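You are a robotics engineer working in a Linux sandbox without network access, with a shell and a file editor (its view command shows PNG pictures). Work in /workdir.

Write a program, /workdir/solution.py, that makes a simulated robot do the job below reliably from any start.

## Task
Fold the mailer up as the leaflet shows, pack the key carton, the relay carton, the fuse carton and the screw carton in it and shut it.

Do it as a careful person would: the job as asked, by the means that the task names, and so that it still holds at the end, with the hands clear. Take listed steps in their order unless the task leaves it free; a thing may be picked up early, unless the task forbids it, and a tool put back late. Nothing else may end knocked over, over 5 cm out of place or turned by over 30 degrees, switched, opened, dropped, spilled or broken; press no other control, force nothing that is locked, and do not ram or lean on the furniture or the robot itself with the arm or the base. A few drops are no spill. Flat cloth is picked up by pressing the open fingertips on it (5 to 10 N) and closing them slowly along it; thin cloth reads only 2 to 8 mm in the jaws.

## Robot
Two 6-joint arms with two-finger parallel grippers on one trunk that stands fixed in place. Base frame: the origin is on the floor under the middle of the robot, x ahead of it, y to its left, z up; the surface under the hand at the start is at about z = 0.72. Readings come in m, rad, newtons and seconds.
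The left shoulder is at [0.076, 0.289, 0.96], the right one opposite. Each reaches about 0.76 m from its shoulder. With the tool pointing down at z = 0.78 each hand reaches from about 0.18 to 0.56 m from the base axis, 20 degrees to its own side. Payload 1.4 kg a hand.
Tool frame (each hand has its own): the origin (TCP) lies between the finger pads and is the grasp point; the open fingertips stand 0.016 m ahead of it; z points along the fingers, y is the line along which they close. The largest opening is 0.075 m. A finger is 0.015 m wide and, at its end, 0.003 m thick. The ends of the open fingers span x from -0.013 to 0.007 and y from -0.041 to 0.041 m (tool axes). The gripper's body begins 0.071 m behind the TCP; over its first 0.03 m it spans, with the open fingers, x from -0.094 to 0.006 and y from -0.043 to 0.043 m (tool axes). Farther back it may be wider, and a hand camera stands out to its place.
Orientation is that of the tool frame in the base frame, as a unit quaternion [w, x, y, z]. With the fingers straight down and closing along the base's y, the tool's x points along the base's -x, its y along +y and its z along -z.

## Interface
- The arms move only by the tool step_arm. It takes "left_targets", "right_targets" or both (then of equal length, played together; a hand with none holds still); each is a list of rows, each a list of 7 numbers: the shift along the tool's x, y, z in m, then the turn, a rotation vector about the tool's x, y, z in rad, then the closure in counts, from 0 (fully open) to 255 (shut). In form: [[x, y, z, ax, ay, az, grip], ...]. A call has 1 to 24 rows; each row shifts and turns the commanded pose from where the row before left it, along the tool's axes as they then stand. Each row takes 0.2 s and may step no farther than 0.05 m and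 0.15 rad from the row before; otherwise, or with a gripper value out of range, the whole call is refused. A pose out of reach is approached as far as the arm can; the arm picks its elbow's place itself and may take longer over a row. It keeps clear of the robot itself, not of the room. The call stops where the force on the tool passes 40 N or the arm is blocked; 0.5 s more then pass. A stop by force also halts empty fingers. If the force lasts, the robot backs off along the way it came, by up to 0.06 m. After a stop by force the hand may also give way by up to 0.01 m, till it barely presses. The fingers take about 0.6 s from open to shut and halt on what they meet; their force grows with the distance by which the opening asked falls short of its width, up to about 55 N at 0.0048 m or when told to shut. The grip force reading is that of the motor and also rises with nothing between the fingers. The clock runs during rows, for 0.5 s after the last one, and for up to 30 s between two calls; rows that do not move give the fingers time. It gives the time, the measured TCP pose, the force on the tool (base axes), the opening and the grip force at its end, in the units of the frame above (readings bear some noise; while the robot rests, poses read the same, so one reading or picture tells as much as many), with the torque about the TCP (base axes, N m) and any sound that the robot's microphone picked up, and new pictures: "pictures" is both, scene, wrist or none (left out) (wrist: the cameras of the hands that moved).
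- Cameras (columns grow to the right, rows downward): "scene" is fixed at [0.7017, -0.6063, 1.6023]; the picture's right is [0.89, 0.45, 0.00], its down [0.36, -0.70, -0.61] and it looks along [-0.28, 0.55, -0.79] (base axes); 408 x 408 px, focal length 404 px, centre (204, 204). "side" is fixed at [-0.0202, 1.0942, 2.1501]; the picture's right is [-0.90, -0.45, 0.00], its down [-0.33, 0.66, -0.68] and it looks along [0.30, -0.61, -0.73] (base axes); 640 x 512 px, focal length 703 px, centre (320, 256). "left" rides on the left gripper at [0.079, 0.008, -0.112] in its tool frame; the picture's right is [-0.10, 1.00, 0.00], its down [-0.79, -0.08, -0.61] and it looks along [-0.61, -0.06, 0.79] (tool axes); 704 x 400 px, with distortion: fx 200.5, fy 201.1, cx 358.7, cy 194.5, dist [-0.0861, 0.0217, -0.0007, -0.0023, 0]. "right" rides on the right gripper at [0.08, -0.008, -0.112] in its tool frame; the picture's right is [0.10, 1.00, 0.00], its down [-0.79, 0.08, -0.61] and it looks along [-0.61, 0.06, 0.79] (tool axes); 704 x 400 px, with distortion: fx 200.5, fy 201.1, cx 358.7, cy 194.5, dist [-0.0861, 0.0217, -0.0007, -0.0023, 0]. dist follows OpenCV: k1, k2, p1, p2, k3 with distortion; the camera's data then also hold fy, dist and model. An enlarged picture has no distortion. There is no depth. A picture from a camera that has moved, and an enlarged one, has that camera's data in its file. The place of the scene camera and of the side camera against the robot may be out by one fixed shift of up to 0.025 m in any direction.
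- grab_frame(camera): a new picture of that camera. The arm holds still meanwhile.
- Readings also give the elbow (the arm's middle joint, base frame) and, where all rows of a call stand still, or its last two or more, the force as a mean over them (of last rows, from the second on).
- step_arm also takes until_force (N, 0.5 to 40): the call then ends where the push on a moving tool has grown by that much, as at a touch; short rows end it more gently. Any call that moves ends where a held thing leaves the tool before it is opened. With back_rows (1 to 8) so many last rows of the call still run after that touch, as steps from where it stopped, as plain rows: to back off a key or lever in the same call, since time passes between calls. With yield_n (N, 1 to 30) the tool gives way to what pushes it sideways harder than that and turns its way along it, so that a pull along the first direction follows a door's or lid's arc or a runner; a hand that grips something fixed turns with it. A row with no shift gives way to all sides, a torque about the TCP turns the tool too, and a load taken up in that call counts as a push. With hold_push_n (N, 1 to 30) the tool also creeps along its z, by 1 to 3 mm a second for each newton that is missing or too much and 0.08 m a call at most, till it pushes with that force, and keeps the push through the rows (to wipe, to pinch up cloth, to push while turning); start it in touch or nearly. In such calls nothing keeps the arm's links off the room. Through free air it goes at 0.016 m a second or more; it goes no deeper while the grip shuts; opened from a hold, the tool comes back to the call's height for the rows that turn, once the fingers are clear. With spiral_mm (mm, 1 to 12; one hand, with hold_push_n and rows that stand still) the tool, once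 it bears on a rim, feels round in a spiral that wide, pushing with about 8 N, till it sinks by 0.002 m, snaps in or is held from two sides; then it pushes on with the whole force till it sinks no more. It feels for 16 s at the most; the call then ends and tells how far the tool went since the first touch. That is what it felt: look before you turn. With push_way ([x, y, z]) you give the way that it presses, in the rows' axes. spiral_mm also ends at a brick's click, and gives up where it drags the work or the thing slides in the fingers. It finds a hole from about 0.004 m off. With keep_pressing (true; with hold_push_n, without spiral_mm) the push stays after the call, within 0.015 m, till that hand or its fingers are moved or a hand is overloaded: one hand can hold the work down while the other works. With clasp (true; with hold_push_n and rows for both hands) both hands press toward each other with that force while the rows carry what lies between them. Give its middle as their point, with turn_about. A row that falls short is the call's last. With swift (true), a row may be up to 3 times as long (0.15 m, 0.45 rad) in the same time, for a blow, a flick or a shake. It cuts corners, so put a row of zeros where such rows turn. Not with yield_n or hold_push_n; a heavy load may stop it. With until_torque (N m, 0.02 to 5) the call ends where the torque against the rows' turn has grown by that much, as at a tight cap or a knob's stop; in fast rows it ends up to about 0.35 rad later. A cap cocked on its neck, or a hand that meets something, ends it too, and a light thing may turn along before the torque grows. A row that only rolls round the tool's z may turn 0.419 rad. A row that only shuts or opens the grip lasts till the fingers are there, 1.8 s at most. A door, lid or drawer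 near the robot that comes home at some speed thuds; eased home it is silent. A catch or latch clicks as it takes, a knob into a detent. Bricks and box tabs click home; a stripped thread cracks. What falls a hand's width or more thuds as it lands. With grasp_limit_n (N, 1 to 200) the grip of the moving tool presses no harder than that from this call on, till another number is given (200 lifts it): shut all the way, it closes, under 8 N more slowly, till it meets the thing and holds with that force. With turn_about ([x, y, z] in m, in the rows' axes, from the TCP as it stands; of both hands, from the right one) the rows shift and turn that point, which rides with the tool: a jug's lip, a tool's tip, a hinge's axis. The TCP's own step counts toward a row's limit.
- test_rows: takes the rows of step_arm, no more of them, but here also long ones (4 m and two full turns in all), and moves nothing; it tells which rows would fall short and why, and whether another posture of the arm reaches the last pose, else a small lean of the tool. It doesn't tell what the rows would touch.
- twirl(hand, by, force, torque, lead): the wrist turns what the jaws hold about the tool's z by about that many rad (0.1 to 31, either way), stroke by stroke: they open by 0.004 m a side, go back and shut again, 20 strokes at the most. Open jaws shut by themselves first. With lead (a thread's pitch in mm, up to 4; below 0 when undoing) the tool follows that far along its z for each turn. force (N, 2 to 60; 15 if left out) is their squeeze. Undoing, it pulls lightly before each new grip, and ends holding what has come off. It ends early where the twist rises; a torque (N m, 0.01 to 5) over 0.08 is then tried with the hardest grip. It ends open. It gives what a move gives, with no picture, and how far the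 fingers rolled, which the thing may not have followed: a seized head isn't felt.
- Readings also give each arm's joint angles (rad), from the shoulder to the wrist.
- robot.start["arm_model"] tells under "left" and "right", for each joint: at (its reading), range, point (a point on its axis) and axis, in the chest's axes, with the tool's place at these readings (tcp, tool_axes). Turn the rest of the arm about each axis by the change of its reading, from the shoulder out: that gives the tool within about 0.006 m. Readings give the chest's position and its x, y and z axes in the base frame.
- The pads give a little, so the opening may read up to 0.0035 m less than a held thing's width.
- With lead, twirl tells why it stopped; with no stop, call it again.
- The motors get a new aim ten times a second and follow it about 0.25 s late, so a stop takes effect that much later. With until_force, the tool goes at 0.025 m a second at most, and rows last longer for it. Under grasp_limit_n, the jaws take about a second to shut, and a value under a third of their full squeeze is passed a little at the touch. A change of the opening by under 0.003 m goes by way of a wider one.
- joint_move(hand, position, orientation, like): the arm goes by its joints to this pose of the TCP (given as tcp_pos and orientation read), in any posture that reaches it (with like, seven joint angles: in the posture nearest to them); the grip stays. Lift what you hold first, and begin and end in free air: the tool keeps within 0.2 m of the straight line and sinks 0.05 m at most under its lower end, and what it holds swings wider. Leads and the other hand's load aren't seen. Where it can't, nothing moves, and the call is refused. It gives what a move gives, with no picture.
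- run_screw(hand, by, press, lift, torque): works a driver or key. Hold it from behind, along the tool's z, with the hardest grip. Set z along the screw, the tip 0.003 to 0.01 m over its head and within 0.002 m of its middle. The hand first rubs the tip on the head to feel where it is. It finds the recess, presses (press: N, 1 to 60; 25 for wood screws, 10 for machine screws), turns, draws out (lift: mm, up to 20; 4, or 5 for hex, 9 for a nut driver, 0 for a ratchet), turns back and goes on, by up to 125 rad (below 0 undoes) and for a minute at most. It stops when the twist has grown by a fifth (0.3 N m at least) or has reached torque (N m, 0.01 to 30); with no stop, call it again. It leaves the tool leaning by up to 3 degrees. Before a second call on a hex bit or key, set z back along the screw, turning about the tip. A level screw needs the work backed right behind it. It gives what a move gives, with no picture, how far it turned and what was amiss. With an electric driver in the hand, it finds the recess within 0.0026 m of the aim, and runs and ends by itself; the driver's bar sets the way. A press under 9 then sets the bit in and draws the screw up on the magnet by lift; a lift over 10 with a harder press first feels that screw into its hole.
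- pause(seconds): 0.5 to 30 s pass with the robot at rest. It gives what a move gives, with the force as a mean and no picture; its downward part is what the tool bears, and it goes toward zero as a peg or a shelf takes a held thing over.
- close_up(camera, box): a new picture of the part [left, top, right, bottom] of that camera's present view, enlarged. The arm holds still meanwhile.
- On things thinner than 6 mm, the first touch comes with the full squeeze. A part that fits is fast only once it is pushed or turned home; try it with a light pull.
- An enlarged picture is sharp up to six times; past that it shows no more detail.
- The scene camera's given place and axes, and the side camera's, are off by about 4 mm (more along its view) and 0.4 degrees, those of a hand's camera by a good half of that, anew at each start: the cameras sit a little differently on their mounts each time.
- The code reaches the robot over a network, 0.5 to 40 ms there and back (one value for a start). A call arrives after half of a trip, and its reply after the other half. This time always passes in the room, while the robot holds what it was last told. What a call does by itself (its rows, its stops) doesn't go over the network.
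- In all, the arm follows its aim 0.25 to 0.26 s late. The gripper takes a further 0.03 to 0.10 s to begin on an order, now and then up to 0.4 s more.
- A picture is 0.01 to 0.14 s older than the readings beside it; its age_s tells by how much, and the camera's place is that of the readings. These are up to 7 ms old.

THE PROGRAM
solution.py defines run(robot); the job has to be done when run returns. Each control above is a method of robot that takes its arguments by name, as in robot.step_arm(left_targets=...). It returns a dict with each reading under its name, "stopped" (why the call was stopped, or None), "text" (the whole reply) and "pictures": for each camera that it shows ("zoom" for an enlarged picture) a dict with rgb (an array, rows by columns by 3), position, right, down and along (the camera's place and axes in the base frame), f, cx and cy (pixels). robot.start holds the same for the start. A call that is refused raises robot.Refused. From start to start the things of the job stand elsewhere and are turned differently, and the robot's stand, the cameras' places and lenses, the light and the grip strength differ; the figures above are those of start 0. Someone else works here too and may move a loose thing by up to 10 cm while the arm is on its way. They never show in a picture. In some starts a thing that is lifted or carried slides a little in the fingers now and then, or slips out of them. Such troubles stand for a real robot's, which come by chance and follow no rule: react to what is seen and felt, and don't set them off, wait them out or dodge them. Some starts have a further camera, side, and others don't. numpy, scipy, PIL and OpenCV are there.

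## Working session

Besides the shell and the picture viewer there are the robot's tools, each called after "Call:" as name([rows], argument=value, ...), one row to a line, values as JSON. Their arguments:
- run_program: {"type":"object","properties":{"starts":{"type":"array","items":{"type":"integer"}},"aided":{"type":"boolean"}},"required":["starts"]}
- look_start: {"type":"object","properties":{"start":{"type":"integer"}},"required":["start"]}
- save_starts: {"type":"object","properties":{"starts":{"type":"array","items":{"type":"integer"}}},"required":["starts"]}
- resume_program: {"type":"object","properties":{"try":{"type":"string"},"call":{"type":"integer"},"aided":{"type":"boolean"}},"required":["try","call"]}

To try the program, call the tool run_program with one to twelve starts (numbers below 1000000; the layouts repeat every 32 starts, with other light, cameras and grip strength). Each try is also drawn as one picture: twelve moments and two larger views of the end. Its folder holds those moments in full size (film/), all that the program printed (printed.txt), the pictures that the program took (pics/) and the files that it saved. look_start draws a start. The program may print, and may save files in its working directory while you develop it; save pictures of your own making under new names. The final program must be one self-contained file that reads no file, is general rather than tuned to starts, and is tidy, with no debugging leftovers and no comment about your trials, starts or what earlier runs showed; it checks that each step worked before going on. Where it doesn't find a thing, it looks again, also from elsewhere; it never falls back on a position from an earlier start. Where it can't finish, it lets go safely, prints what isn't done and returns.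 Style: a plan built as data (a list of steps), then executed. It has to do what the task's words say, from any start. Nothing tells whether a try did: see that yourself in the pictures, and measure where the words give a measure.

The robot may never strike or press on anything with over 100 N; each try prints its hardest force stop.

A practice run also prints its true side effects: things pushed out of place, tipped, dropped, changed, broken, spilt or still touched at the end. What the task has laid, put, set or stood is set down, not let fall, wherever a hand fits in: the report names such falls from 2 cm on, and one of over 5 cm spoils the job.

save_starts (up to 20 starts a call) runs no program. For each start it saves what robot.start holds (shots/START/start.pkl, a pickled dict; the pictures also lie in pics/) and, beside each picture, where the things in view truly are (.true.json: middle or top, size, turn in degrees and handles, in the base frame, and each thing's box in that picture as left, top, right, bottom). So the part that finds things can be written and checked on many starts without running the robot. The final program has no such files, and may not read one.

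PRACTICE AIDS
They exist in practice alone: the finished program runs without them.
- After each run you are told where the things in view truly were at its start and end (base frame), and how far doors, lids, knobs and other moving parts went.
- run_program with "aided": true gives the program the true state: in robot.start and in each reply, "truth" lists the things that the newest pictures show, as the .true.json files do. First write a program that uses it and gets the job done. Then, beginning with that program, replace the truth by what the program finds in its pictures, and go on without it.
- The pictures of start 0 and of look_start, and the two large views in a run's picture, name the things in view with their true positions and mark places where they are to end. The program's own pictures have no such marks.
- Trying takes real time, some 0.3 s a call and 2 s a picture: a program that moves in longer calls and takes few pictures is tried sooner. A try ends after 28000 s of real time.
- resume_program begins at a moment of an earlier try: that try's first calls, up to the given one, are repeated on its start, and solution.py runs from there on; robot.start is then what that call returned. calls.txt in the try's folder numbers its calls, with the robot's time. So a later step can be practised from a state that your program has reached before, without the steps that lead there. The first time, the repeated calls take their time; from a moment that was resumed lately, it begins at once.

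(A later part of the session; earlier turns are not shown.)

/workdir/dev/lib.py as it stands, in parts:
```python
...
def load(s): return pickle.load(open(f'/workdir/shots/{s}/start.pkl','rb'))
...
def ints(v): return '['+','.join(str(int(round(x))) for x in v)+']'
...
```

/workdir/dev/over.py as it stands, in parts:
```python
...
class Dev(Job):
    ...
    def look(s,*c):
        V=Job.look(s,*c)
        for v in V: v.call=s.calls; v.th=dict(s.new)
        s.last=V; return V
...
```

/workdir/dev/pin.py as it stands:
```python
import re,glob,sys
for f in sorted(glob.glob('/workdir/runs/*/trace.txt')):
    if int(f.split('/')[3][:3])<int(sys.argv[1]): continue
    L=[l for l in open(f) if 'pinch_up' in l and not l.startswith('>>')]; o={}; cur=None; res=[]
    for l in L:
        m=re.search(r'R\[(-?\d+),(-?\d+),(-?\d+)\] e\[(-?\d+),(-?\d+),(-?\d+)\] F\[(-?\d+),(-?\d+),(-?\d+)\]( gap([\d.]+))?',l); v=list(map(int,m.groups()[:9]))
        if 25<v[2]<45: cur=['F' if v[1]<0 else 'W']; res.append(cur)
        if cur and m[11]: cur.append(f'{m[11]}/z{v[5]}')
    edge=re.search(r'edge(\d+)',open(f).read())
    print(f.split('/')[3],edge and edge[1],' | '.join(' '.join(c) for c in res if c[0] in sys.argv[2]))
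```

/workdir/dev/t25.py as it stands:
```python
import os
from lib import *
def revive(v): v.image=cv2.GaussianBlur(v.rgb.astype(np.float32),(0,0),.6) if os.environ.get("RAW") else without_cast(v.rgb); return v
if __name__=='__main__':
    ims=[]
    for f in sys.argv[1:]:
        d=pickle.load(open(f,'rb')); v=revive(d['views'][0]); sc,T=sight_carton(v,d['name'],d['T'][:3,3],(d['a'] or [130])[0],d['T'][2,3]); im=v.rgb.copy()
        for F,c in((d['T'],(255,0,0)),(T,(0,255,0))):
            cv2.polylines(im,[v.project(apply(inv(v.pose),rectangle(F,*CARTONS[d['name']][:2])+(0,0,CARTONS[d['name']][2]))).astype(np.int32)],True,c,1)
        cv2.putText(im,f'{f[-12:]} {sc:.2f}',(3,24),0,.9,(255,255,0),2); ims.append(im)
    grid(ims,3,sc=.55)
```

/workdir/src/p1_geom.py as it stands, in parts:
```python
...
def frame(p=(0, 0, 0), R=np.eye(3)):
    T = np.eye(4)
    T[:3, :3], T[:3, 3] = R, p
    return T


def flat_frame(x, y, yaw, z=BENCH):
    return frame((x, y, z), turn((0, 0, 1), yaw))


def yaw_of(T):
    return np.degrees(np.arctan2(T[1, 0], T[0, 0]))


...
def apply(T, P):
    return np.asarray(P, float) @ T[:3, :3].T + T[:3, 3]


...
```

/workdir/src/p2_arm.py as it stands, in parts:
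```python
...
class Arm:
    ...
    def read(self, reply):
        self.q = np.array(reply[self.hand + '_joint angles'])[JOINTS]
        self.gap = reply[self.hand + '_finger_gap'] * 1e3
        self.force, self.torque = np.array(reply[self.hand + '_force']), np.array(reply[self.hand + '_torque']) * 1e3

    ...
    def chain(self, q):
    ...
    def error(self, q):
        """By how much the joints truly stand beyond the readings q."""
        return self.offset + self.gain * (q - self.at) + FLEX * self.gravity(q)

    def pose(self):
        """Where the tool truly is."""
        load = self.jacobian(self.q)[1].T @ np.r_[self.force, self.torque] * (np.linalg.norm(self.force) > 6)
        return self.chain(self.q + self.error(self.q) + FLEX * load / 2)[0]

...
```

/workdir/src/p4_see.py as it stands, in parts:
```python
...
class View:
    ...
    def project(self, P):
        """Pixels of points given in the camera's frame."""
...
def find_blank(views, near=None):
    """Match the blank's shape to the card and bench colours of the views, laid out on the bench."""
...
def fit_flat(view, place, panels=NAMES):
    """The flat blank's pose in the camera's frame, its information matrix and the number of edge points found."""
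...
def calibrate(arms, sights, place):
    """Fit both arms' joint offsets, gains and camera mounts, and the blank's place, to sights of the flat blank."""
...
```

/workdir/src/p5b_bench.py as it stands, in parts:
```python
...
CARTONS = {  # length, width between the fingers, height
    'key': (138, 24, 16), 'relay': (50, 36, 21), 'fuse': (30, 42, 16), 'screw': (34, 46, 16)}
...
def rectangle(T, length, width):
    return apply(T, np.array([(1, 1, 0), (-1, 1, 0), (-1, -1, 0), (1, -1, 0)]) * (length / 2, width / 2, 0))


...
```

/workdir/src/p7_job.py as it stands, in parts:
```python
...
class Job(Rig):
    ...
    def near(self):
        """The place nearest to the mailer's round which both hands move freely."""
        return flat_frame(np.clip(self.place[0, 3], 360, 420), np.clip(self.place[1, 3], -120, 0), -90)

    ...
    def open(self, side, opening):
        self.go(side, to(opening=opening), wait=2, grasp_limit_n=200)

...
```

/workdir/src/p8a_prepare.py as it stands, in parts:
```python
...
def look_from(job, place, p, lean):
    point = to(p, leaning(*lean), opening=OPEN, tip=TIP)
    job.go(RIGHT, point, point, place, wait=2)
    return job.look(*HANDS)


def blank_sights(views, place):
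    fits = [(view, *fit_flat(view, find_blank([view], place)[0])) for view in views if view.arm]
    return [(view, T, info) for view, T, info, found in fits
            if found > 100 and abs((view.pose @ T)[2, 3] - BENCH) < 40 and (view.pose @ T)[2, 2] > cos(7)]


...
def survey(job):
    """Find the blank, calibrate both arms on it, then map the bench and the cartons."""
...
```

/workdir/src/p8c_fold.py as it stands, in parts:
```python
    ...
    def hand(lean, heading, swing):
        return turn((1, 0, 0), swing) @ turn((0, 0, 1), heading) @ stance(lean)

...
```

```bash
cd /workdir; for d in runs/094*; do echo "== ${d:14}"; grep -h "FAIL\|END\|REFUSED\|Error" $d/log.txt | cut -c1-150; done
```

```text
== 108
29 fold_tuck() #446-456 FAIL a pose was out of reach
END 0 535
== 36
29 fold_tuck() #427-437 FAIL a pose was out of reach
29 fold_tuck() #450-472 FAIL a pose was out of reach
29 fold_tuck() #483-505 FAIL a pose was out of reach
END 3 518
== 40
27 pack('screw',) #402-418 FAIL stopped in row 1 (right hand): the held thing left the tool; the commanded pose is now the measured one
END 0 537
== 54
8 start_back() #112-118 FAIL stopped in row 11 (right hand): the arm was blocked (hand on something outside); the commanded pose is now the measured o
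END 0 506
== 62
8 start_back() #110-115 FAIL stopped in row 2 (right hand): the arm was blocked (hand on something outside); the commanded pose is now the measured on
8 start_back() #127-132 FAIL stopped in row 14 (right hand): the arm was blocked (hand on something outside); the commanded pose is now the measured o
8 start_back() #144-149 FAIL stopped in row 14 (right hand): the arm was blocked (hand on something outside); the commanded pose is now the measured o
END 24 161
== 70
7 fold_front() #99-104 FAIL stopped in row 1 (right hand): the force on the tool passed its limit at 40 N (the readings are from after the stop); the 
31 press_lid() #491-498 FAIL the lid panel stands at 97 degrees
29 fold_tuck() #507-507 FAIL the lid panel stands at 97 degrees
29 fold_tuck() #516-516 FAIL the lid panel stands at 94 degrees
29 fold_tuck() #525-525 FAIL the lid panel stands at 93 degrees
END 3 534
== 71
29 fold_tuck() #422-433 FAIL a pose was out of reach
END 0 497
== 74
7 fold_front() #71-80 FAIL the edge slipped from the fingers
8 start_back() #114-123 FAIL the edge slipped from the fingers
8 start_back() #133-138 FAIL stopped in row 14 (right hand): the arm was blocked (hand on something outside); the commanded pose is now the measured o
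30 swing_lid() #500-527 FAIL the lid does not come down
29 fold_tuck() #536-536 FAIL the lid panel stands at 37 degrees
29 fold_tuck() #545-545 FAIL the lid panel stands at 36 degrees
29 fold_tuck() #554-554 FAIL the lid panel stands at 36 degrees
END 3 563
== 79
25 pack('relay',) #300-307 FAIL the relay carton was missed
28 fold_wing(1,) #396-418 FAIL a pose was out of reach
END 0 523
== 82
2 clear('key',) #21-25 FAIL a pose was out of reach
7 fold_front() #95-100 FAIL stopped in row 1 (right hand): the force on the tool passed its limit at 40 N (the readings are from after the stop); the 
8 start_back() #136-140 FAIL stopped in row 14 (right hand): the arm was blocked (hand on something outside); the commanded pose is now the measured o
8 start_back() #152-157 FAIL stopped in row 14 (right hand): the arm was blocked (hand on something outside); the commanded pose is now the measured o
8 start_back() #169-192 FAIL the mailer is not seen
END 24 235
== 93
0 survey() #0-21 FAIL the blank was not seen well enough
0 survey() #28-32 FAIL a pose was out of reach
0 survey() #45-49 FAIL stopped in row 14 (left hand): the arm was blocked (arm near the other arm); the commanded pose is now the measured one
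END 32 58
== 97
7 fold_front() #94-103 FAIL the edge slipped from the fingers
END 0 505
```

```bash
cd /workdir/runs; show(){ grep -B$3 -m1 -- "$2" 094_start$1/trace.txt | grep -v "^>>   #" | cut -c1-200; echo; }; show 62 "FAIL" 5; show 54 FAIL 5; show 82 "#136-140 FAIL" 3; grep -h -o "out of reach.\{0,260\}" 094_start{108,36,71,79,82,93}/full.txt | cut -c1-300 | head -14
```

```text
#111 196s start_back:87 R[119,120,110] e[-1,0,0] F[1,-2,1] 
#112 198s pinch_up:22 R[73,197,37] e[-2,0,2] F[0,-2,0] 
#114 202s pinch_up:24 R[66,196,-1] e[-1,-2,-4] F[5,2,18] 
#115 208s pinch_up:26 R[64,199,5] e[-4,2,2] F[1,0,0] gap60.7 STOP stopped in row 2 (right hand): the arm was blocked (hand on something outside); the commanded pose is now the measured one
>> 8 start_back() #110-115 FAIL stopped in row 2 (right hand): the arm was blocked (hand on something outside); the commanded pose is now the measured one

#114 207s pinch_up:22 R[74,197,37] e[0,0,2] F[1,-2,1] 
#116 210s pinch_up:24 R[69,197,2] e[-2,-3,-2] F[3,1,19] 
#117 216s pinch_up:26 R[66,198,3] e[-4,-3,-1] F[3,1,17] gap64.2 
#118 220s pinch_up:27 R[71,198,6] e[0,-2,2] F[0,-1,0] gap56.5 STOP stopped in row 11 (right hand): the arm was blocked (hand on something outside); the commanded pose is now the measured one
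>> 8 start_back() #112-118 FAIL stopped in row 11 (right hand): the arm was blocked (hand on something outside); the commanded pose is now the measured one

#138 256s pinch_up:22 R[75,197,36] e[1,0,1] F[0,-3,0] 
#140 260s pinch_up:24 R[72,196,5] e[-2,-1,1] F[0,1,0] STOP stopped in row 14 (right hand): the arm was blocked (hand on something outside); the commanded pose is now the measured one
>> 8 start_back() #136-140 FAIL stopped in row 14 (right hand): the arm was blocked (hand on something outside); the commanded pose is now the measured one

out of reach, approached as far as the arm can: row 3 (row 3: the arm would meet the other arm; short by 0.004 m and 0.0 rad)
out of reach, approached as far as the arm can: row 2 (row 2: the arm would meet the other arm; short by 0.005 m and 0.0 rad)
out of reach, approached as far as the arm can: row 1 (row 1: the arm would meet the other arm; short by 0.007 m and 0.0 rad)
out of reach, approached as far as the arm can: row 1 (row 1: the arm would meet the other arm; short by 0.005 m and 0.0 rad)
out of reach, approached as far as the arm can: row 1 (row 1: the arm would meet the other arm; short by 0.004 m and 0.0 rad)
out of reach, approached as far as the arm can: row 1 (row 1: the arm would meet the other arm; short by 0.004 m and 0.0 rad)
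out of reach, approached as far as the arm can: row 1 (row 1: the arm would meet the other arm; short by 0.006 m and 0.0 rad)
out of reach, approached as far as the arm can: row 1 (row 1: the arm would meet the other arm; short by 0.006 m and 0.017 rad)
out of reach, approached as far as the arm can: row 1 (row 1: the arm would meet the other arm; short by 0.018 m and 0.017 rad)
out of reach, approached as far as the arm can: row 9 (row 9: the arm would meet the other arm; short by 0.004 m and 0.0 rad)
out of reach, approached as far as the arm can: row 13 (row 13: the arm would meet the other arm; short by 0.004 m and 0.052 rad)
out of reach, approached as far as the arm can: row 1 (row 1: the arm would meet the other arm; short by 0.005 m and 0.0 rad)
```

```bash
cd /workdir/runs; for s in 108 71 36 79; do grep -B1 "out of reach" 094_start$s/trace.txt | grep "^#" | cut -c1-175; done; cd ..; python3 dev/pin.py 94 FW | cut -c1-150
```

```text
#455 884s pinch_wing:20 L[-112,29,124] e[-2,6,2] F[-4,4,0] 
#456 885s pinch_wing:20 L[-99,22,124] e[-5,2,2] F[-3,2,-1]  | left hand out of reach, approached as far as the arm can: row 3 (row 3: the arm would meet the other arm; short b
#432 821s pinch_wing:20 L[-94,20,123] e[0,1,1] F[-3,3,0] 
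#433 823s pinch_wing:21 L[-92,23,123] e[-20,-1,1] F[-3,2,0] gap55.0  | left hand out of reach, approached as far as the arm can: row 1 (row 1: the arm would meet the other arm
#436 817s pinch_wing:20 L[-110,26,124] e[0,3,2] F[-3,4,0] 
#437 819s pinch_wing:20 L[-104,22,123] e[-10,2,1] F[-3,3,0]  | left hand out of reach, approached as far as the arm can: row 2 (row 2: the arm would meet the other arm; short 
#471 870s pinch_wing:20 L[-96,23,123] e[-2,3,1] F[-3,2,-1] 
#472 871s pinch_wing:21 L[-96,27,123] e[-23,2,1] F[-3,2,-1] gap54.7  | left hand out of reach, approached as far as the arm can: row 1 (row 1: the arm would meet the other arm
#504 921s pinch_wing:20 L[-96,23,124] e[-2,4,2] F[-2,2,-2] 
#505 922s pinch_wing:21 L[-94,26,123] e[-22,1,1] F[-2,1,1] gap54.8  | left hand out of reach, approached as far as the arm can: row 1 (row 1: the arm would meet the other arm;
#508 924s - L[-93,26,123] e[1,0,0] F[-2,-1,1] R[16,-61,33] e[-1,1,0] F[-1,-2,23] gap1.8  | right hand out of reach, approached as far as the arm can: row 1 (row 1: the arm wou
#417 775s pinch_wing:20 R[95,21,123] e[1,2,1] F[2,3,0] 
#418 776s pinch_wing:21 R[95,24,123] e[22,0,1] F[3,2,1] gap54.7  | right hand out of reach, approached as far as the arm can: row 1 (row 1: the arm would meet the other arm; s
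#421 778s - L[-17,-64,32] e[0,0,-1] F[-1,-2,24] gap2.1 R[93,24,123] e[-2,0,0] F[3,1,1]  | left hand out of reach, approached as far as the arm can: row 1 (row 1: the arm would
#424 781s - L[-16,-68,5] e[1,-5,-27] F[1,0,8] R[88,22,123] e[-4,-2,-1] F[2,0,0] 
#425 782s - L[-17,-69,5] e[-1,-5,-102] F[1,0,3] R[88,21,123] e[-28,-2,-64] F[1,0,-1]  | right hand out of reach, approached as far as the arm can: row 1 (row 1: the arm would 
094_start108 328 F 71.5/z0 71.0/z-1 67.0/z-1 | W 59.2/z3 59.1/z0 55.3/z-2
094_start36 268 F 71.1/z1 71.0/z1 67.3/z0 | W 72.9/z4 66.4/z2 63.0/z1
094_start40 228 F 67.3/z0 66.1/z-1 63.4/z-2 | W 65.3/z0 65.3/z1 61.1/z-1
094_start54 172 F 65.3/z0 65.3/z-1 63.0/z-2 | W 64.2/z-1 56.5/z2 | W 61.1/z-1 60.7/z0 58.9/z-3
094_start62 166 F 62.3/z-2 62.3/z-2 59.8/z-5 | W 60.7/z2 | W | W
094_start70 328 F 68.3/z2 | F 71.9/z0 71.3/z-1 67.2/z-2 | W 59.6/z1 59.7/z0 53.7/z-3
094_start71 188 F 67.9/z0 67.2/z-1 64.9/z-2 | W 73.0/z3 67.6/z2 63.6/z0
094_start74 268 F 70.0/z-1 69.6/z-2 41.1/z-10 | F 70.1/z-1 65.9/z-2 58.7/z-6 | W 62.0/z-2 62.0/z-1 40.5/z-7 | W | W 64.0/z-5 61.7/z-4 54.7/z-7
094_start79 232 F 67.9/z1 65.4/z0 63.4/z0 | W 65.3/z2 64.9/z0 61.0/z-2
094_start82 128 F 61.6/z2 | F 58.1/z0 57.5/z-1 57.5/z-3 | W | W | W 67.2/z0 66.9/z1 60.4/z-2
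094_start93 None 
094_start97 122 F 69.2/z1 68.9/z0 25.3/z-12 | F 64.1/z-1 62.0/z-2 59.0/z-5 | W 62.5/z0 60.8/z-1 58.9/z-2
```

```bash
cd /workdir/runs; grep -A24 "^#433 " 094_start71/full.txt | grep -v "^left_\|^right_\|chest" | cut -c1-420 | head -6; grep -B1 -A31 "== 30 swing" 094_start74/trace.txt | grep -v "^>>   #" | cut -c1-120 | awk 'NR<9 || NR%2==0'; grep "see#53" 094_start74/log.txt; ls 094_start74/z*.png
```

```text
#433 t: 822.6
left hand out of reach, approached as far as the arm can: row 1 (row 1: the arm would meet the other arm; short by 0.004 m and 0.0 rad)
left joints allow a turn about the tool's z of: [1.92, 0.0]

#434 2.27 times; it has an f, cx and cy of its own

>> 29 fold_tuck #470 942s
== 30 swing the lid down
#501 944s swing_lid:88 L[-152,-25,102] e[-2,0,2] F[-1,2,-1] 
>>   see#502 0.82/241 mv[6,-1],-0.1 d[4,-15],-1.8 lid8(4) 
#503 946s swing_lid:90 L[-101,-25,73] e[-1,0,1] F[0,0,1] 
#504 947s swing_lid:91 L[-101,-25,73] e[-1,0,1] F[0,0,2] 
#505 949s swing_lid:92 L[-104,-26,62] e[-4,-1,-4] F[-1,0,18] 
#506 951s swing_lid:97 R[31,16,166] e[-4,4,0] F[-1,2,3] 
#508 954s swing_lid:97 R[31,-1,158] e[-4,7,5] F[-2,3,4] 
#510 956s swing_lid:97 R[33,-17,145] e[-2,5,5] F[-1,0,5] 
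#512 960s swing_lid:97 R[36,-43,114] e[1,-4,-3] F[0,0,2] 
#514 963s swing_lid:97 R[36,-50,86] e[1,1,9] F[-2,-5,10] 
#516 966s swing_lid:97 R[36,-50,84] e[1,1,14] F[0,-8,14] 
#518 968s swing_lid:97 R[36,-50,83] e[1,1,13] F[1,-6,12] 
#520 970s swing_lid:97 R[36,-51,83] e[1,1,13] F[1,-6,12] 
#522 972s swing_lid:97 R[36,-51,83] e[1,1,13] F[0,-7,12] 
#524 975s swing_lid:97 R[35,-50,83] e[0,1,13] F[0,-5,12] 
#526 977s swing_lid:97 R[35,-50,83] e[0,1,13] F[-1,-5,13] 
>> 30 swing_lid() #500-527 FAIL the lid does not come down
#530 981s - L[-103,-27,64] e[-3,-2,-2] F[-2,-1,2] R[37,-50,84] e[2,1,13] F[1,-4,8] 
  see#536 0.77/710 mv[4,19],0.6 d[4,-9],-0.2 lid37 
094_start74/z080.png
094_start74/z123.png
094_start74/z138.png
094_start74/z527.png
094_start74/z536.png
094_start74/z545.png
094_start74/z554.png
```

```bash
cd /workdir/runs; head -24 094_start93/trace.txt | grep -v "^>>   #" | cut -c1-150; grep -B6 -m1 FAIL 094_start82/trace.txt | grep -v "^>>   #"| cut -c1-220;  grep -B7 -m1 FAIL 094_start79/trace.txt | cut -c1-150; grep -B12 -m1 FAIL 094_start40/trace.txt | grep -v "^>>   #" | cut -c1-150
```

```text
== 0 find the mailer and the cartons
#4 4s look_from:15 R[-10,-26,128] e[2,0,-2] F[0,0,1] L[-291,-134,127] e[0,-1,-3] F[0,0,0] 
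#7 7s look_from:15 R[-27,44,100] e[0,1,0] F[0,-1,1] L[-325,-72,99] e[1,-1,-1] F[1,2,-1] 
#10 10s look_from:15 R[-17,-40,68] e[0,-2,-2] F[1,-1,1] L[-279,-140,70] e[0,-1,0] F[1,1,0] 
#13 12s look_from:15 R[-21,2,69] e[2,-1,-1] F[0,-1,0] L[-303,-107,68] e[-1,-2,-2] F[1,0,1] 
#16 16s look_from:15 R[37,15,159] e[0,0,-1] F[0,2,1] L[-578,-223,159] e[1,-1,-1] F[-1,2,0] 
#19 18s look_from:15 R[117,87,177] e[0,-1,-3] F[1,-1,0] L[-686,-222,178] e[0,-1,-2] F[1,-1,0] 
>> 0 survey() #0-21 FAIL the blank was not seen well enough
>>       d[-9,-22],-0.3
#24 22s - L[-676,-201,179] e[-1,-1,-1] F[0,-1,0] R[108,70,185] e[0,-1,-2] F[0,-2,0] 
#25 23s - L[-676,-201,179] e[-1,-1,-1] F[0,-1,0] R[108,70,185] e[0,-1,-2] F[0,-1,1] 
#26 25s - L[-673,-203,254] e[0,-1,-1] F[-1,1,-1] R[107,69,259] e[1,-1,-4] F[1,0,-1] 
#27 26s - R[107,69,259] e[1,-1,-4] F[0,-1,-1] L[-673,-203,254] e[0,-1,-1] F[0,0,0] 
#28 29s - R[38,-20,120] e[1,-2,0] F[0,1,0] L[-341,-151,119] e[-1,-1,-1] F[-1,0,1] 
== 0 find the mailer and the cartons
#32 34s look_from:15 R[-10,-21,129] e[3,1,-1] F[-1,2,0] L[-298,-136,129] e[-5,-6,-1] F[-3,-4,-1]  | left hand out of reach, approached as far as the a
>> 0 survey() #28-32 FAIL a pose was out of reach
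>>       d[-7,-28],-2.3
#35 36s - L[-299,-138,130] e[-1,-1,0] F[-2,-3,-1] R[-8,-21,129] e[2,0,1] F[-1,4,-1]  | the left forearm leant on something, up to 8 N
#36 37s - L[-299,-138,130] e[0,-1,0] F[-1,-2,0] R[-8,-21,129] e[2,0,1] F[0,2,-1]  | the left forearm leant on something, up to 5 N
#37 38s - L[-300,-137,137] e[-1,-1,-68] F[0,0,0] R[-6,-23,139] e[3,-2,-64] F[1,1,-2]  | left hand out of reach, approached as far as the arm can: row 
== 2 clear the way of the key carton
#22 35s park:152 L[-462,-383,161] e[-1,-1,1] F[-2,1,0] 
#23 40s pick:52 R[-348,-244,71] e[-4,-1,4] F[1,0,0] 
>>   pick:53#24 k [395,228] d[14,-4],-3
#25 43s pick:58 R[-385,-240,12] e[3,-2,4] F[5,2,1]  | right hand out of reach, approached as far as the arm can: row 9 (row 9: the arm would meet the other arm; short by 0.004 m and 0.0 rad)
>> 2 clear('key',) #21-25 FAIL a pose was out of reach
== 25 pack the relay carton
#301 591s pack:182 R[285,-21,124] e[0,0,-1] F[-2,-1,-1] L[-285,-21,124] e[0,-2,-1] F[0,-2,0] 
>>   see#303 0.77/702 mv[-1,-1],0.0 d[10,8],-1.7 F92 B87 [rw-2]
#304 596s pick:52 L[-339,186,65] e[-1,-1,1] F[0,2,1] 
>>   pick:53#305 r [584,366] d[7,-57],-1
#306 598s pick:58 L[-368,201,5] e[-2,-3,1] F[1,0,0] 
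#307 602s pick:60 L[-369,199,-2] e[-4,-5,-6] F[-1,-2,1] 
>> 25 pack('relay',) #300-307 FAIL the relay carton was missed
#406 761s pick:52 R[456,111,64] e[2,1,0] F[0,-1,1] 
>>   pick:53#407 s [481,-453] d[5,3],-1
#408 764s pick:58 R[454,114,5] e[2,-1,1] F[-1,0,0] 
#409 767s pick:60 R[455,114,2] e[3,-1,-2] F[1,1,2] gap45.6 
#410 769s lift:67 R[455,113,85] e[3,-2,-4] F[0,-1,0] gap36.0 
#411 770s bring:75 R[455,115,89] e[170,140,-4] F[0,2,0] gap25.1 STOP stopped in row 1 (right hand): the held thing left the tool; the commanded pose i
#413 772s minding:102 L[-287,-22,124] e[1,-1,-1] F[1,-2,0] R[454,115,88] e[-2,1,-1] F[1,1,0] 
#414 773s lift:67 R[455,114,95] e[-1,-1,0] F[0,-2,-1] 
#417 776s minding:111 R[455,115,96] e[-1,0,0] F[1,2,-1] 
>>   minding:113#418 s [498,-465] d[6,6],-0
>> 27 pack('screw',) #402-418 FAIL stopped in row 1 (right hand): the held thing left the tool; the commanded pose is now the measured one
```

```bash
cd /workdir; python3 - <<'EOF'
import cv2,numpy as np,pickle,sys,glob
sys.path.insert(0,'dev')
from lib import *
a=cv2.imread('runs/094_start74/z527.png'); a=cv2.resize(a,(500,500))
d=pickle.load(open('runs/094_start79/car305.pk','rb')); v=d['views'][0]; b=v.rgb[:,:,::-1].copy()
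for T,c in((d['T'],(0,0,255)),(d['R'],(0,255,0))):
    u=v.project(apply(inv(v.pose),rectangle(T@frame((0,0,CARTONS['relay'][2])),*CARTONS['relay'][:2]))); cv2.polylines(b,[u.astype(np.int32)],True,c,1)
b=np.vstack([b,np.zeros((100,704,3),np.uint8)]); cv2.imwrite('v/a.png',np.hstack([a,b]))
print(CARTONS, ints(d['T'][:2,3]))
EOF
grep -n " r \[" runs/094_start79/log.txt | cut -c1-80; sed -n 1,90p src/p5b_bench.py | sed -n 22,62p
```

```text
{'key': (138, 24, 16), 'relay': (50, 36, 21), 'fuse': (30, 42, 16), 'screw': (34, 46, 16)} [567,338]
2:  locate r [567,338] d[14,-14],-3
60:  pick:53#305 r [584,366] d[7,-57],-1
66:  pick:53#322 r [584,405] d[7,-18],0
67:  set_down:85#327 r [509,362] d[13,-14],-1 tilt3
68:  park:157#331 r [518,364] d[12,-14],-2
70:  pick:53#336 r [521,359] d[15,-19],-2
72:  set_down:85#344 r [346,44] d[8,-9],-10 tilt10
73:  pack:198#348 r [364,43] d[10,-12],4
    """From 0 to 1: how much the colours look like those of a carton, of its label or of the bench."""
    r, g, b = np.moveaxis(rgb / (rgb.sum(-1, keepdims=True) + .05), -1, 0)
    excess = {'key': (b - g - 1.3 * abs(g - r)) / .03, 'relay': (g - np.maximum(r, b)) / .06,
              'fuse': (r - g - 1.3 * np.maximum(g - b, 0)) / .05, 'screw': (g - b - 1.7 * abs(r - g)) / .03,
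              'label': np.minimum((rgb.min(-1) - .17) / .08, (rgb.min(-1) / (rgb.max(-1) + .01) - .68) / .12),
              'bench': 1 + (.05 - np.hypot(r - BENCH_TINT[0], b - BENCH_TINT[2] + .02)) / .06}[name]
    return np.clip(excess - .15, 0, 1).astype(np.float32)


def correlate(image, weights):
    return cv2.matchTemplate(image, weights.astype(np.float32), cv2.TM_CCORR)


def match_carton(view, name, centre, span, cell, yaws, base=BENCH):
    """The best match of a carton's white label and coloured rim within `span` of `centre`: its score and pose."""
    length, width, height = CARTONS[name]
    half, span = int((np.hypot(length, width) / 2 + 20) / cell), int(span / cell)
    grid = np.moveaxis(np.mgrid[-span - half:span + half + 1, -span - half:span + half + 1], 0, -1) * cell + centre[:2]
    rgb = balanced(view, np.dstack([grid, np.full(grid.shape[:2], base + height)]))
    white, colour = cv2.morphologyEx(likeness(rgb, 'label'), cv2.MORPH_CLOSE, np.ones((int(7 / cell) | 1,) * 2)), likeness(rgb, name)
    offsets, best = np.moveaxis(np.mgrid[-half:half + 1, -half:half + 1], 0, -1) * cell, []
    for yaw in yaws:
        out = (np.abs(offsets @ turn((0, 0, 1), yaw)[:2, :2]) - np.array([length, width]) / 2 * LABEL_SHARE).max(-1)
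        label, rim, around = (mask / mask.sum() for mask in (np.clip(.5 - out / cell, 0, 1), (out > 0) & (out < 8), (out > 8) & (out < 20)))
        score = correlate(white, label - rim) * np.clip(.2 + correlate(colour, rim) / (.08 if name == 'key' else .2), 0, 1)
        score -= correlate(white + .5 * colour, around) if base == BENCH else 0
        i, j = np.unravel_index(score.argmax(), score.shape)
        best.append((score[i, j], *(centre[:2] + (np.array([i, j]) - span) * cell), yaw))
    score, x, y, yaw = max(best)
    return score, flat_frame(x, y, yaw, base)


def sight_carton(view, name, centre, span, base=BENCH):
    T = match_carton(view, name, centre, span, 3, range(0, 180, 6 if name == 'key' else 15), base)[1]
    return match_carton(view, name, T[:3, 3], 6, .6, yaw_of(T) + np.arange(-12, 12.1, 1.5), base)


class Bench:
    """A map of the bench top: where it is bare, and its near edge."""
    CELL, ORIGIN, SHAPE = 5, np.array([60, -700]), (180, 280)
```

View /workdir/v/a.png

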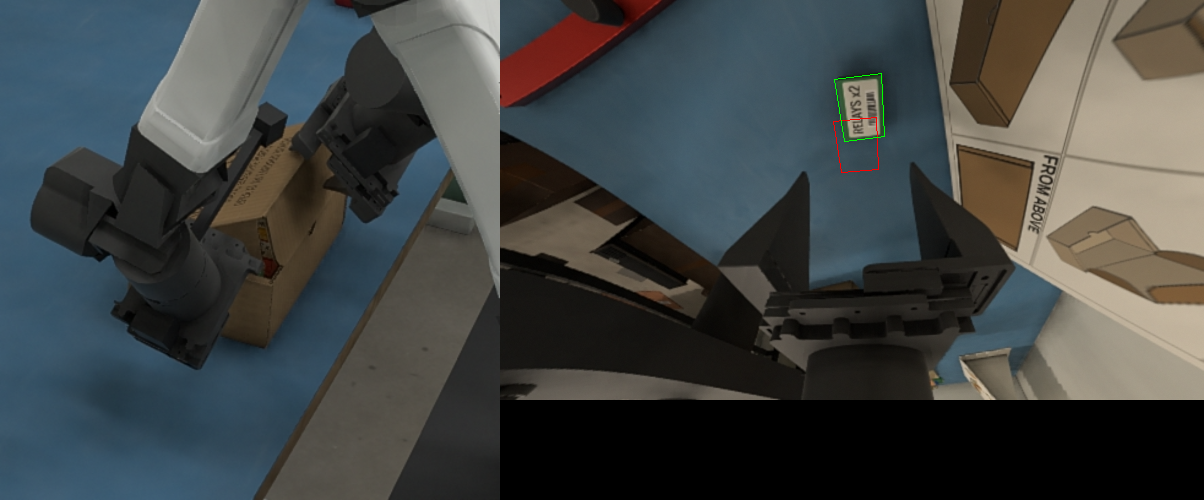

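```bash
cd /workdir/runs; grep -A1 "swing_lid() #500" 094_start74/log.txt | tail -1; for s in 74 97 108 54 79 70 71 40; do echo -n "$s "; grep "swing_lid:97" 094_start$s/trace.txt | head -10 | awk '{printf "%s%s ",substr($4,2),""}' | tail -c 95; grep -A4 "== 30 swing" 094_start$s/trace.txt | grep -o "mv.*" | head -1; done; grep -h "swing_lid:92\|fold_tuck:7[0-9]" 094_start{74,70,108}/trace.txt | cut -c1-150
```

```text
    lt93 lw103 tuck102 lfe90 lo90 li87 lid62 lbe90 rw94 F91  d[4,-16],-1.8
74 1,158] [32,-10,153] [33,-17,145] [34,-31,133] [36,-43,114] [37,-49,94] [36,-50,86] [36,-51,84] mv[6,-1],-0.1 d[4,-15],-1.8 lid8(4) 
97 0,158] [34,-8,154] [34,-17,148] [36,-30,134] [36,-41,119] [37,-45,102] [36,-50,85] [37,-52,69] mv[5,1],-0.3 d[-1,-9],-1.5 lid7(3) [tuck118] [lw126]
108 159] [33,0,156] [33,-9,152] [35,-21,145] eft [34,-35,128] [35,-43,107] [34,-48,88] [34,-51,69] mv[6,4],0.3 d[-3,-3],-0.3 lid4 [tuck125] [lw142]
54 1,153] [35,-17,142] [36,-26,134] [36,-34,122] [37,-44,110] [38,-49,95] [38,-52,78] [38,-53,70] mv[5,1],-0.2 d[5,-10],-2.1 lid5(3) [tuck120] [lw131]
79 ,152] [37,-14,146] [37,-23,140] [37,-30,131] [37,-37,122] [38,-44,109] [39,-49,94] [38,-52,79] mv[3,1],0.3 d[9,2],-2.1 lid6 
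70 3,154] [31,-16,149] [33,-23,137] [33,-34,125] [33,-41,111] [34,-47,96] [34,-51,79] [34,-52,70] mv[8,5],0.1 d[0,-3],0.3 lid8(6) 
71 1,158] [31,-5,156] [33,-12,151] [32,-23,145] [34,-35,129] [35,-44,110] [35,-50,91] [34,-52,71] mv[3,4],0.5 d[-1,8],-0.0 lid4 [tuck120] [lw131]
40 ,157] [33,-16,151] [33,-18,142] [32,-25,136] [33,-34,125] [32,-41,112] [34,-48,95] [34,-52,77] mv[5,1],-0.3 d[0,2],-0.4 lid9(3) 
#499 939s fold_tuck:76 R[38,27,169] e[3,-1,-4] F[1,-2,2] L[-56,59,118] e[-2,-1,-3] F[-1,0,1] gap6.1 
#505 949s swing_lid:92 L[-104,-26,62] e[-4,-1,-4] F[-1,0,18] 
#475 893s fold_tuck:76 R[38,26,170] e[3,-2,-2] F[0,-3,3] L[-55,61,119] e[-1,1,-2] F[-1,0,1] gap6.0 
#481 903s swing_lid:92 L[-101,-25,65] e[-1,0,-1] F[-1,1,17] 
#511 976s fold_tuck:76 R[38,30,160] e[3,1,-12] F[1,-1,0] L[-53,61,118] e[1,1,-3] F[0,-1,1] gap6.8 
#517 986s swing_lid:92 L[-102,-26,63] e[-2,-1,-3] F[-2,1,17] 
```

```bash
cd /workdir/dev; export OMP_NUM_THREADS=1 OPENBLAS_NUM_THREADS=1; sed -n '/^def find_blank/,$p' ../src/p4_see.py; cat > t35.py <<'EOF'
# survey regression from sur*.pk
from lib import *
from t25 import revive
import multiprocessing as mp
cv2.setNumThreads(1)
def f1(f):
    d=pickle.load(open(f,'rb')); n=int(f.split('start')[1].split('/')[0]); st=load(n%32); arms={h:Arm(st,h) for h in HANDS}; V=[]
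    for i,v in enumerate(d['views']):
        revive(v); v.arm=a=arms[HANDS[i%2]]; v.pose=a.chain(v.q+a.error(v.q))[0]@a.mount; V.append(v)
    place=d['place']; S=blank_sights(V,place); P,e=calibrate(arms,S,place)
    return f"{f[14:-10]} {''.join(v.arm.hand[0] if any(v is s[0] for s in S) else '.' for v in V)} err{e:.2f}"
if __name__=='__main__':
    print('\n'.join(mp.Pool(2).map(f1,sorted(sum((glob.glob(f'/workdir/runs/{a}*/sur*.pk') for a in sys.argv[1:]),[])))))
EOF
python3 t35.py 092
```

```text
def find_blank(views, near=None):
    """Match the blank's shape to the card and bench colours of the views, laid out on the bench."""
    cell, half = (5, 64) if near is None else (3, 106)
    centre, span = (np.array([400, -80]), 70) if near is None else (near[:2, 3], 22)
    grid = np.moveaxis(np.mgrid[-span - half:span + half + 1, -span - half:span + half + 1], 0, -1) * cell + centre
    points = np.dstack([grid, np.full(grid.shape[:2], BENCH + CARD)])
    votes = np.zeros(grid.shape[:2], np.float32)
    for view in views:
        rgb = view.colours(points)
        votes += is_card(rgb) * 1. - (warmth(rgb) < -.06)
    best = []
    for yaw in np.arange(-180, 180, 3) if near is None else yaw_of(near) + np.arange(-18, 19, 1.5):
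        shape = np.zeros((2 * half + 1,) * 2, np.uint8)
        for panel in PANELS.values():
            corners = np.array(panel[3]) @ turn((0, 0, 1), yaw)[:2, :2].T / cell + half
            cv2.fillPoly(shape, [np.round(corners[:, ::-1] * 16).astype(np.int32)], 1, shift=4)
        rim = cv2.dilate(shape, np.ones((int(50 / cell) | 1,) * 2)) - shape
        score = cv2.matchTemplate(np.clip(votes, -1, 1), shape - rim.astype(np.float32), cv2.TM_CCORR) / shape.sum()
        i, j = np.unravel_index(score.argmax(), score.shape)
        best.append((score[i, j], *(centre + (np.array([i, j]) - span) * cell), yaw))
    score, x, y, yaw = max(best)
    return flat_frame(x, y, yaw), score


def fit_flat(view, place, panels=NAMES):
    """The flat blank's pose in the camera's frame, its information matrix and the number of edge points found."""
    cut = EDGES[(EDGES[:, 5] == 0) & np.isin(EDGES[:, 0], [NAMES.index(n) for n in panels])]
    P, D = np.c_[cut[:, 1:3], np.full(len(cut), CARD)], np.c_[cut[:, 3:5], np.zeros(len(cut))]
    T = inv(view.pose) @ place
    for radius in (20, 14, 10, 6, 4, 3, 2, 2):
        u, n = view.outline(apply(T, P), D @ T[:3, :3].T)
        s = np.arange(-radius - 3, radius + 3.01, .5)
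        v = view.sample(u[:, None] + n[:, None] * s[:, None])
        drop = v[:, 4:-8, 0] - v[:, 8:-4, 0]
        edge = is_card(v[:, 2:-10]) & ((warmth(v[:, 12:]) < -.05) | (radius < 5) & (v[:, 9:-3, 0] < .6 * v[:, 2:-10, 0]))
        score = drop * edge * np.exp(-.35 * (s[6:-6] / radius) ** 2)
        k, rows = score.argmax(1), np.arange(len(P))
        found = (score[rows, k] > 15) & (k > 0) & (k < score.shape[1] - 1) & view.holds(apply(T, P))
        if found.sum() < 40:
            return T, np.zeros((6, 6)), 0
        k = np.clip(k, 1, score.shape[1] - 2)
        a, b, c = drop[rows, k - 1], drop[rows, k], drop[rows, k + 1]
        target = (u * n).sum(1) + s[6:-6][k] + .5 * np.clip(.5 * (a - c) / (a - 2 * b + c - 1e-6), -1, 1)

        def miss(A):
            return ((view.project(apply(A, P)) * n).sum(1) - target)[found]
        for _ in range(3):
            r = miss(T)
            J = np.stack([(miss(twist(e * 1e-4) @ T) - r) * 1e4 for e in np.eye(6)], 1)
            weight = 1 / (1 + (r / max(.5, radius / 3)) ** 2)
            info = J.T @ (J * weight[:, None])
            T = twist(-np.linalg.solve(info + np.diag([1e-2] * 3 + [1e2] * 3), J.T @ (weight * r))) @ T
    return T, info, int((np.abs(r) < .7).sum())


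FINGER_OUTLINE = np.array([(3, 9.1, -8), (3, 7, 4), (3, 3.6, 22), (3, 0, 16), (-4.7, 0, 16), (-14, 0, 6), (-23, 0, -6)])


def sight_fingers(view):
    """How far the camera sits from its nominal place on the hand, from the outline of the open fingers."""
    t = (np.arange(5)[:, None, None] + .5) / 5
    steps = np.diff(FINGER_OUTLINE, axis=0)
    P, D = (FINGER_OUTLINE[:-1] + t * steps + (0, OPEN / 2, 0)).reshape(-1, 3), np.tile(steps, (5, 1))
    P, D = np.vstack([P, P * (1, -1, 1)]), unit(np.vstack([D, D * (-1, 1, -1)]))
    T = inv(view.arm.nominal_mount)

    def outline(shift):
        return view.outline(apply(T, P - shift), D @ T[:3, :3].T)
    u, n = outline(np.zeros(3))
    shifts = np.mgrid[-13:14, -13:14].reshape(2, -1).T
    inside, outside = (view.sample(u + shifts[:, None] + k * n) for k in (-1.5, 1.5))
    score = np.minimum(np.linalg.norm(outside - inside, axis=-1), 60) - 2 * np.maximum(np.ptp(inside, axis=-1) - 20, 0)
    target = u + np.repeat(shifts[score.reshape(len(shifts), 2, -1).sum(2).argmax(0)], len(P) // 2, 0)
    shift = least_squares(lambda d: (outline(d)[0] - target).ravel(), np.zeros(3)).x
    s = np.arange(-2.5, 2.51, .1)
    for _ in range(2):
        u, n = outline(shift)
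        line = u[:, None] + n[:, None] * s[:, None]
        contrast = np.linalg.norm(view.sample(line + .7 * n[:, None]) - view.sample(line - .7 * n[:, None]), axis=-1)
        target, found = (u * n).sum(1) + s[contrast.argmax(1)], contrast.max(1) > 15
        shift = least_squares(lambda d: ((outline(d)[0] * n).sum(1) - target) * found, shift, loss='cauchy', f_scale=.5).x
    return shift


def calibrate(arms, sights, place):
    """Fit both arms' joint offsets, gains and camera mounts, and the blank's place, to sights of the flat blank."""
    fingers = {h: np.median([sight_fingers(v) for v, _, _ in sights if v.arm is arms[h]], 0) for h in HANDS}
    floor = np.diag(np.r_[[.4] * 3, [.002] * 3] ** 2)
    terms = [(v, T, v.arm.gravity(v.q), np.linalg.cholesky(np.linalg.inv(np.linalg.inv(info) + floor)).T) for v, T, info in sights]
    spread = np.r_[[.1] * 6, [.015] * 6, [.4] * 3, [.004] * 3]

    rest = {h: (arm.jacobian(arm.at)[1], arm.gravity(arm.at)) for h, arm in arms.items()}

    def unpack(x):
        sets = {}
        for h, p in zip(HANDS, x[3:].reshape(2, -1) * spread):
            nominal = arms[h].nominal_mount
            sets[h] = p[:6], p[6:12], frame(nominal[:3, 3] + fingers[h] + p[12:15], nominal[:3, :3]) @ twist(np.r_[0, 0, 0, p[15:]])
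        return place @ flat_frame(*x[:3], z=0), sets

    def misses(x):
        M, sets = unpack(x)
        out = [x[3:], x[:3] / (20, 20, 5)]
        for h, (J, load) in rest.items():
            out.append(J @ (sets[h][0] + FLEX * load) / (4, 6, 3, .04, .04, .04))
        for view, T, load, root in terms:
            offset, gain, mount = sets[view.arm.hand]
            out.append(root @ untwist(inv(view.arm.chain(view.q + offset + gain * (view.q - view.arm.at) + FLEX * load)[0] @ mount) @ M @ inv(T)))
        return np.concatenate(out)
    fit = least_squares(misses, np.zeros(39), loss='soft_l1', f_scale=2, max_nfev=15)
    place, sets = unpack(fit.x)
    for h in HANDS:
        arms[h].offset, arms[h].gain, arms[h].mount = sets[h]
    return place, np.median(np.sqrt(np.mean(fit.fun[51:].reshape(-1, 6) ** 2, 1)))
092_start108 lrlrlrlrlrlr.r err0.75
092_start37 lrlrlrlrlrlrlr err1.26
092_start53 lrlrlrlrlrlrlr err1.01
092_start54 lrlrlrlrlrlrl. err1.02
092_start62 lrlrlrlrlrlrlr err1.03
092_start70 lrlrlrlrlrlr.r err1.09
092_start71 lrlrlrlrlrlr.r err1.22
092_start74 lrlrlrlrlrlrlr err0.92
092_start79 lrlrlrlr.rlrlr err0.98
092_start82 lrlr.rlrlrlr.r err1.27
092_start93 .rlrlrl..rlr.r err0.76
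092_start97 lrlrlrlrlrlr.. err1.04
```

```bash
cd /workdir/dev; export OMP_NUM_THREADS=1 OPENBLAS_NUM_THREADS=1; ls ../runs/094_start93/pics | head -12 | tr '\n' ' '; cat ../runs/094_start93/pics/002_left.json | tr -d ' \n' | cut -c1-400; echo; cat > t36.py <<'EOF'
# replays the survey of earlier tries offline
from lib import *
import lib, multiprocessing as mp
cv2.setNumThreads(1)
class Done(Exception): pass
class Rep:
    class Refused(Exception): pass
    def __init__(s,d):
        s.d=d; s.n=0; s.T=re.split(r'^#\d+ ',open(d+'/full.txt').read(),flags=re.M)[1:]; s.start=load(int(d.split('start')[1])%32); s.start=s.start|s.parse(0)
    def parse(s,n):
        r=dict(text='',stopped=None,pictures={})
        for l in s.T[n].split('\n'):
            k,_,v=l.partition(': ')
            if re.match(r'(left|right)_(tcp_pos|orientation|force|torque|finger_gap|joint angles)$',k): r[k]=json.loads(v)
        for f in glob.glob(f'{s.d}/pics/{n:03d}_*.png'):
            r['pictures'][f.split('_')[-1][:-4]]=json.load(open(f[:-3]+'json'))|dict(rgb=cv2.imread(f)[:,:,::-1])
        return r
    def nxt(s,**k): s.n+=1; return s.parse(s.n)
    step_arm=grab_frame=nxt
def f1(d):
    j=Job(Rep(d)); o=[d[14:]]
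    def cal(job,S):
        P=job.place; r=c0(job,S); o.append(f"{''.join(s[0].arm.hand[0] for s in S)} {ints(P[:2,3])}>{ints(job.place[:2,3])} e{E[-1] if r is not None else 0:.2f}"); return r
    def calib(*a): r=k0(*a); E.append(r[1]); return r
    def loc(*a): raise Done
    E=[]; lib.calibrated=cal; lib.calibrate=calib; lib.locate=loc
    try: survey(j)
    except Done: pass
    except Trouble: o.append('FAIL')
    return ' | '.join(o)
c0,k0=lib.calibrated,lib.calibrate
if __name__=='__main__':
    print('\n'.join(mp.Pool(2).map(f1,sorted(sum((glob.glob(f'/workdir/runs/{a}*') for a in sys.argv[1:]),[])))))
EOF
python3 t36.py 094 092_start79 092_start93 2>&1 | tail -14
```

```text
000_left.json 000_left.png 000_right.json 000_right.png 000_scene.json 000_scene.png 000_side.json 000_side.png 001_scene.json 001_scene.png 002_left.json 002_left.png {"position":[0.1903,0.0383,1.0478],"right":[0.1035,0.9945,0.0105],"down":[0.7853,-0.0882,0.6129],"along":[0.6105,-0.0551,-0.7901],"f":200.5,"cx":358.7,"cy":194.5,"fy":201.1,"dist":[-0.0861,0.0217,-0.0007,-0.0023,0],"model":"radial","age_s":0.032}

"""

The above exception was the direct cause of the following exception:

Traceback (most recent call last):
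  File "/workdir/dev/t36.py", line 33, in <module>
    print('\n'.join(mp.Pool(2).map(f1,sorted(sum((glob.glob(f'/workdir/runs/{a}*') for a in sys.argv[1:]),[])))))
                    ~~~~~~~~~~~~~~^^^^^^^^^^^^^^^^^^^^^^^^^^^^^^^^^^^^^^^^^^^^^^^^^^^^^^^^^^^^^^^^^^^^^^^^^^^^^
IndexError: list index out of range
```

```bash
cd /workdir/dev; export OMP_NUM_THREADS=1 OPENBLAS_NUM_THREADS=1; python3 -c "
from t36 import *
print(f1('/workdir/runs/094_start93'))" 2>&1 | tail -7 | cut -c1-200; ls ../runs/094_start93/pics/*.png | wc -l; ls ../runs/094_start97/pics/*.png | head -30 | xargs -n1 basename | tr '\n' ' '
```

```text
  File "/workdir/src/p8a_prepare.py", line 16, in look_from
    return job.look(*HANDS)
           ~~~~~~~~^^^^^^^^
  File "/workdir/src/p6_rig.py", line 53, in look
    return [self.views(self.call('grab_frame', camera=c))[0] for c in cameras]
            ~~~~~~~~~~~~~~~~~~~~~~~~~~~~~~~~~~~~~~~~~~~~~^^^
IndexError: list index out of range
28
000_left.png 000_right.png 000_scene.png 000_side.png 001_scene.png 002_left.png 003_right.png 005_left.png 006_right.png 009_left.png 010_right.png 012_left.png 013_right.png 016_left.png 017_right.png 019_left.png 020_right.png 023_left.png 024_right.png 029_left.png 036_left.png 041_left.png 044_right.png 051_right.png 056_right.png 059_right.png 066_right.png 071_right.png 073_left.png 074_right.png 
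```

```bash
cd /workdir/dev; export OMP_NUM_THREADS=1 OPENBLAS_NUM_THREADS=1; python3 - <<'EOF'
s=open('t36.py').read()
s=s.replace("""    def nxt(s,**k): s.n+=1; return s.parse(s.n)
    step_arm=grab_frame=nxt""","""    def upto(s,cam='*'): return min(n for f in glob.glob(f'{s.d}/pics/*_{cam}.png') for n in [int(f.split('/')[-1][:3])] if n>s.n)
    def step_arm(s,**k): return s.parse(s.upto()-1)|dict(pictures={})
    def grab_frame(s,camera): s.n=s.upto(camera); return s.parse(s.n)""")
open('t36.py','w').write(s)
EOF
python3 t36.py 094 092_start79 092_start93 2>&1 | tail -14
```

```text
092_start79 | lr [360,-15]>[360,-16] e0.25 | FAIL
092_start93 | r [360,-290]>[360,-290] e0.00 | FAIL
094_start108 | lr [455,-135]>[456,-136] e0.18 | FAIL
094_start36 | lr [400,-75]>[400,-75] e0.57 | FAIL
094_start40 | lr [395,-95]>[404,-93] e0.05 | FAIL
094_start54 | lr [325,-45]>[325,-45] e0.11 | FAIL
094_start62 | lr [465,-140]>[451,-140] e0.09 | FAIL
094_start70 | lr [465,20]>[468,19] e0.19 | FAIL
094_start71 | lr [355,-95]>[360,-96] e0.28 | FAIL
094_start74 | lr [415,-30]>[411,-19] e0.14 | FAIL
094_start79 | lr [360,-15]>[360,-16] e0.25 | FAIL
094_start82 | lr [300,-205]>[300,-205] e0.36 | FAIL
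094_start93 | r [360,-290]>[360,-290] e0.00 | FAIL
094_start97 | lr [375,-75]>[374,-73] e0.09 | FAIL
```

```bash
cd /workdir/dev; export OMP_NUM_THREADS=1 OPENBLAS_NUM_THREADS=1; python3 -c "
from t36 import *
r=Rep('/workdir/runs/094_start93'); print(r.T[4][:200]); print(list(r.parse(4))); print(r.parse(5)['pictures']['left']['rgb'].shape)"
```

```text
t: 4.3
left_tcp_pos: [0.3435, 0.0241, 0.8696]
left_orientation: [0.01, 0.706, 0.708, 0.0]
left_force: [0.2, 0.2, -0.1]
left_mean force: [-0.27, 0.46, 0.5]
left_torque: [-0.01, 0.0, 0.01]
left_finger_g
['text', 'stopped', 'pictures', 'left_tcp_pos', 'left_orientation', 'left_force', 'left_torque', 'left_finger_gap', 'left_joint angles', 'right_tcp_pos', 'right_orientation', 'right_force', 'right_torque', 'right_finger_gap', 'right_joint angles']
(400, 704, 3)
```

```bash
cd /workdir/dev; export OMP_NUM_THREADS=1 OPENBLAS_NUM_THREADS=1; python3 -c "
from t36 import *
r=Rep('/workdir/runs/094_start97'); j=Job(r); j.look('scene',*HANDS); j.place=flat_frame(375,-75,26)
V=look_from(j,j.near(),*CALIBRATION[0]); print(r.n,[ints(v.pose[:3,3]) for v in V]); print(r.parse(5)['pictures']['left']['position'], r.parse(4)['left_joint angles'], j.arms['left'].q)
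for v in V: T,i,f=fit_flat(v,find_blank([v],j.place)[0]); print(f,ints((v.pose@T)[:3,3]))
"
```

```text
6 ['[354,169,970]', '[350,-294,977]']
[0.3576, 0.1664, 0.9752] [0.705, 0.541, 0.0, 1.593, 1.011, 1.532, -0.791] [ 0.7   0.54  1.59  1.01  1.53 -0.79]
282 [364,-64,717]
217 [371,-75,714]
```

```bash
cd /workdir/dev; export OMP_NUM_THREADS=1 OPENBLAS_NUM_THREADS=1; sed -i "s/except Trouble: o.append('FAIL')/except Trouble as e: o.append('FAIL '+str(e)+str(j.robot.n))/" t36.py; cat > /tmp/y.py <<'EOF'
import sys; sys.path.insert(0,'/workdir/dev')
from t36 import *
f0=lib.fit_flat
def ff(v,P,*a):
    r=f0(v,P,*a); A=v.pose@r[0]; print(v.arm.hand[0],ints(P[:2,3]),round(yaw_of(P)),r[2],ints(A[:3,3]),round(np.degrees(np.arccos(A[2,2])),1),end=' ; '); return r
lib.fit_flat=ff
print(f1('/workdir/runs/094_start93'))
EOF
python3 /tmp/y.py; grep -c . ../runs/094_start93/calls.txt; sed -n 1,12p ../runs/094_start93/calls.txt | cut -c1-80
```

```text
l [372,-224] -103 279 [381,-261,678] 6.7 ; r [357,-287] -108 387 [360,-291,709] 3.7 ; l [378,-248] -103 221 [385,-266,685] 6.4 ; r [363,-305] -108 257 [364,-298,709] 3.8 ; l [333,-224] -124 23 [320,-238,730] 42.0 ; r [294,-224] -93 26 [284,-208,723] 4.6 ; l [384,-251] -103 248 [388,-273,683] 6.5 ; r [417,-224] -126 45 [445,-216,727] 10.7 ; l [366,-227] -96 0 [366,-227,720] 0.0 ; r [375,-317] -127 25 [363,-310,709] 4.4 ; l [306,-251] -121 0 [306,-251,720] 0.0 ; r [360,-323] -99 33 [365,-303,700] 4.5 ; l [294,-257] -109 0 [294,-257,720] 0.0 ; r [360,-290] -108 379 [362,-291,717] 4.2 ; 094_start93 | r [360,-290]>[360,-290] e0.00 | FAIL the blank was not seen well enough24
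58
1 0.1 s grab_frame
2 0.1 s grab_frame
3 0.2 s grab_frame
4 4.3 s step_arm
5 4.3 s grab_frame
6 4.4 s grab_frame
7 6.6 s step_arm
8 6.6 s grab_frame
9 6.7 s grab_frame
10 9.7 s step_arm
11 9.8 s grab_frame
12 9.8 s grab_frame
```

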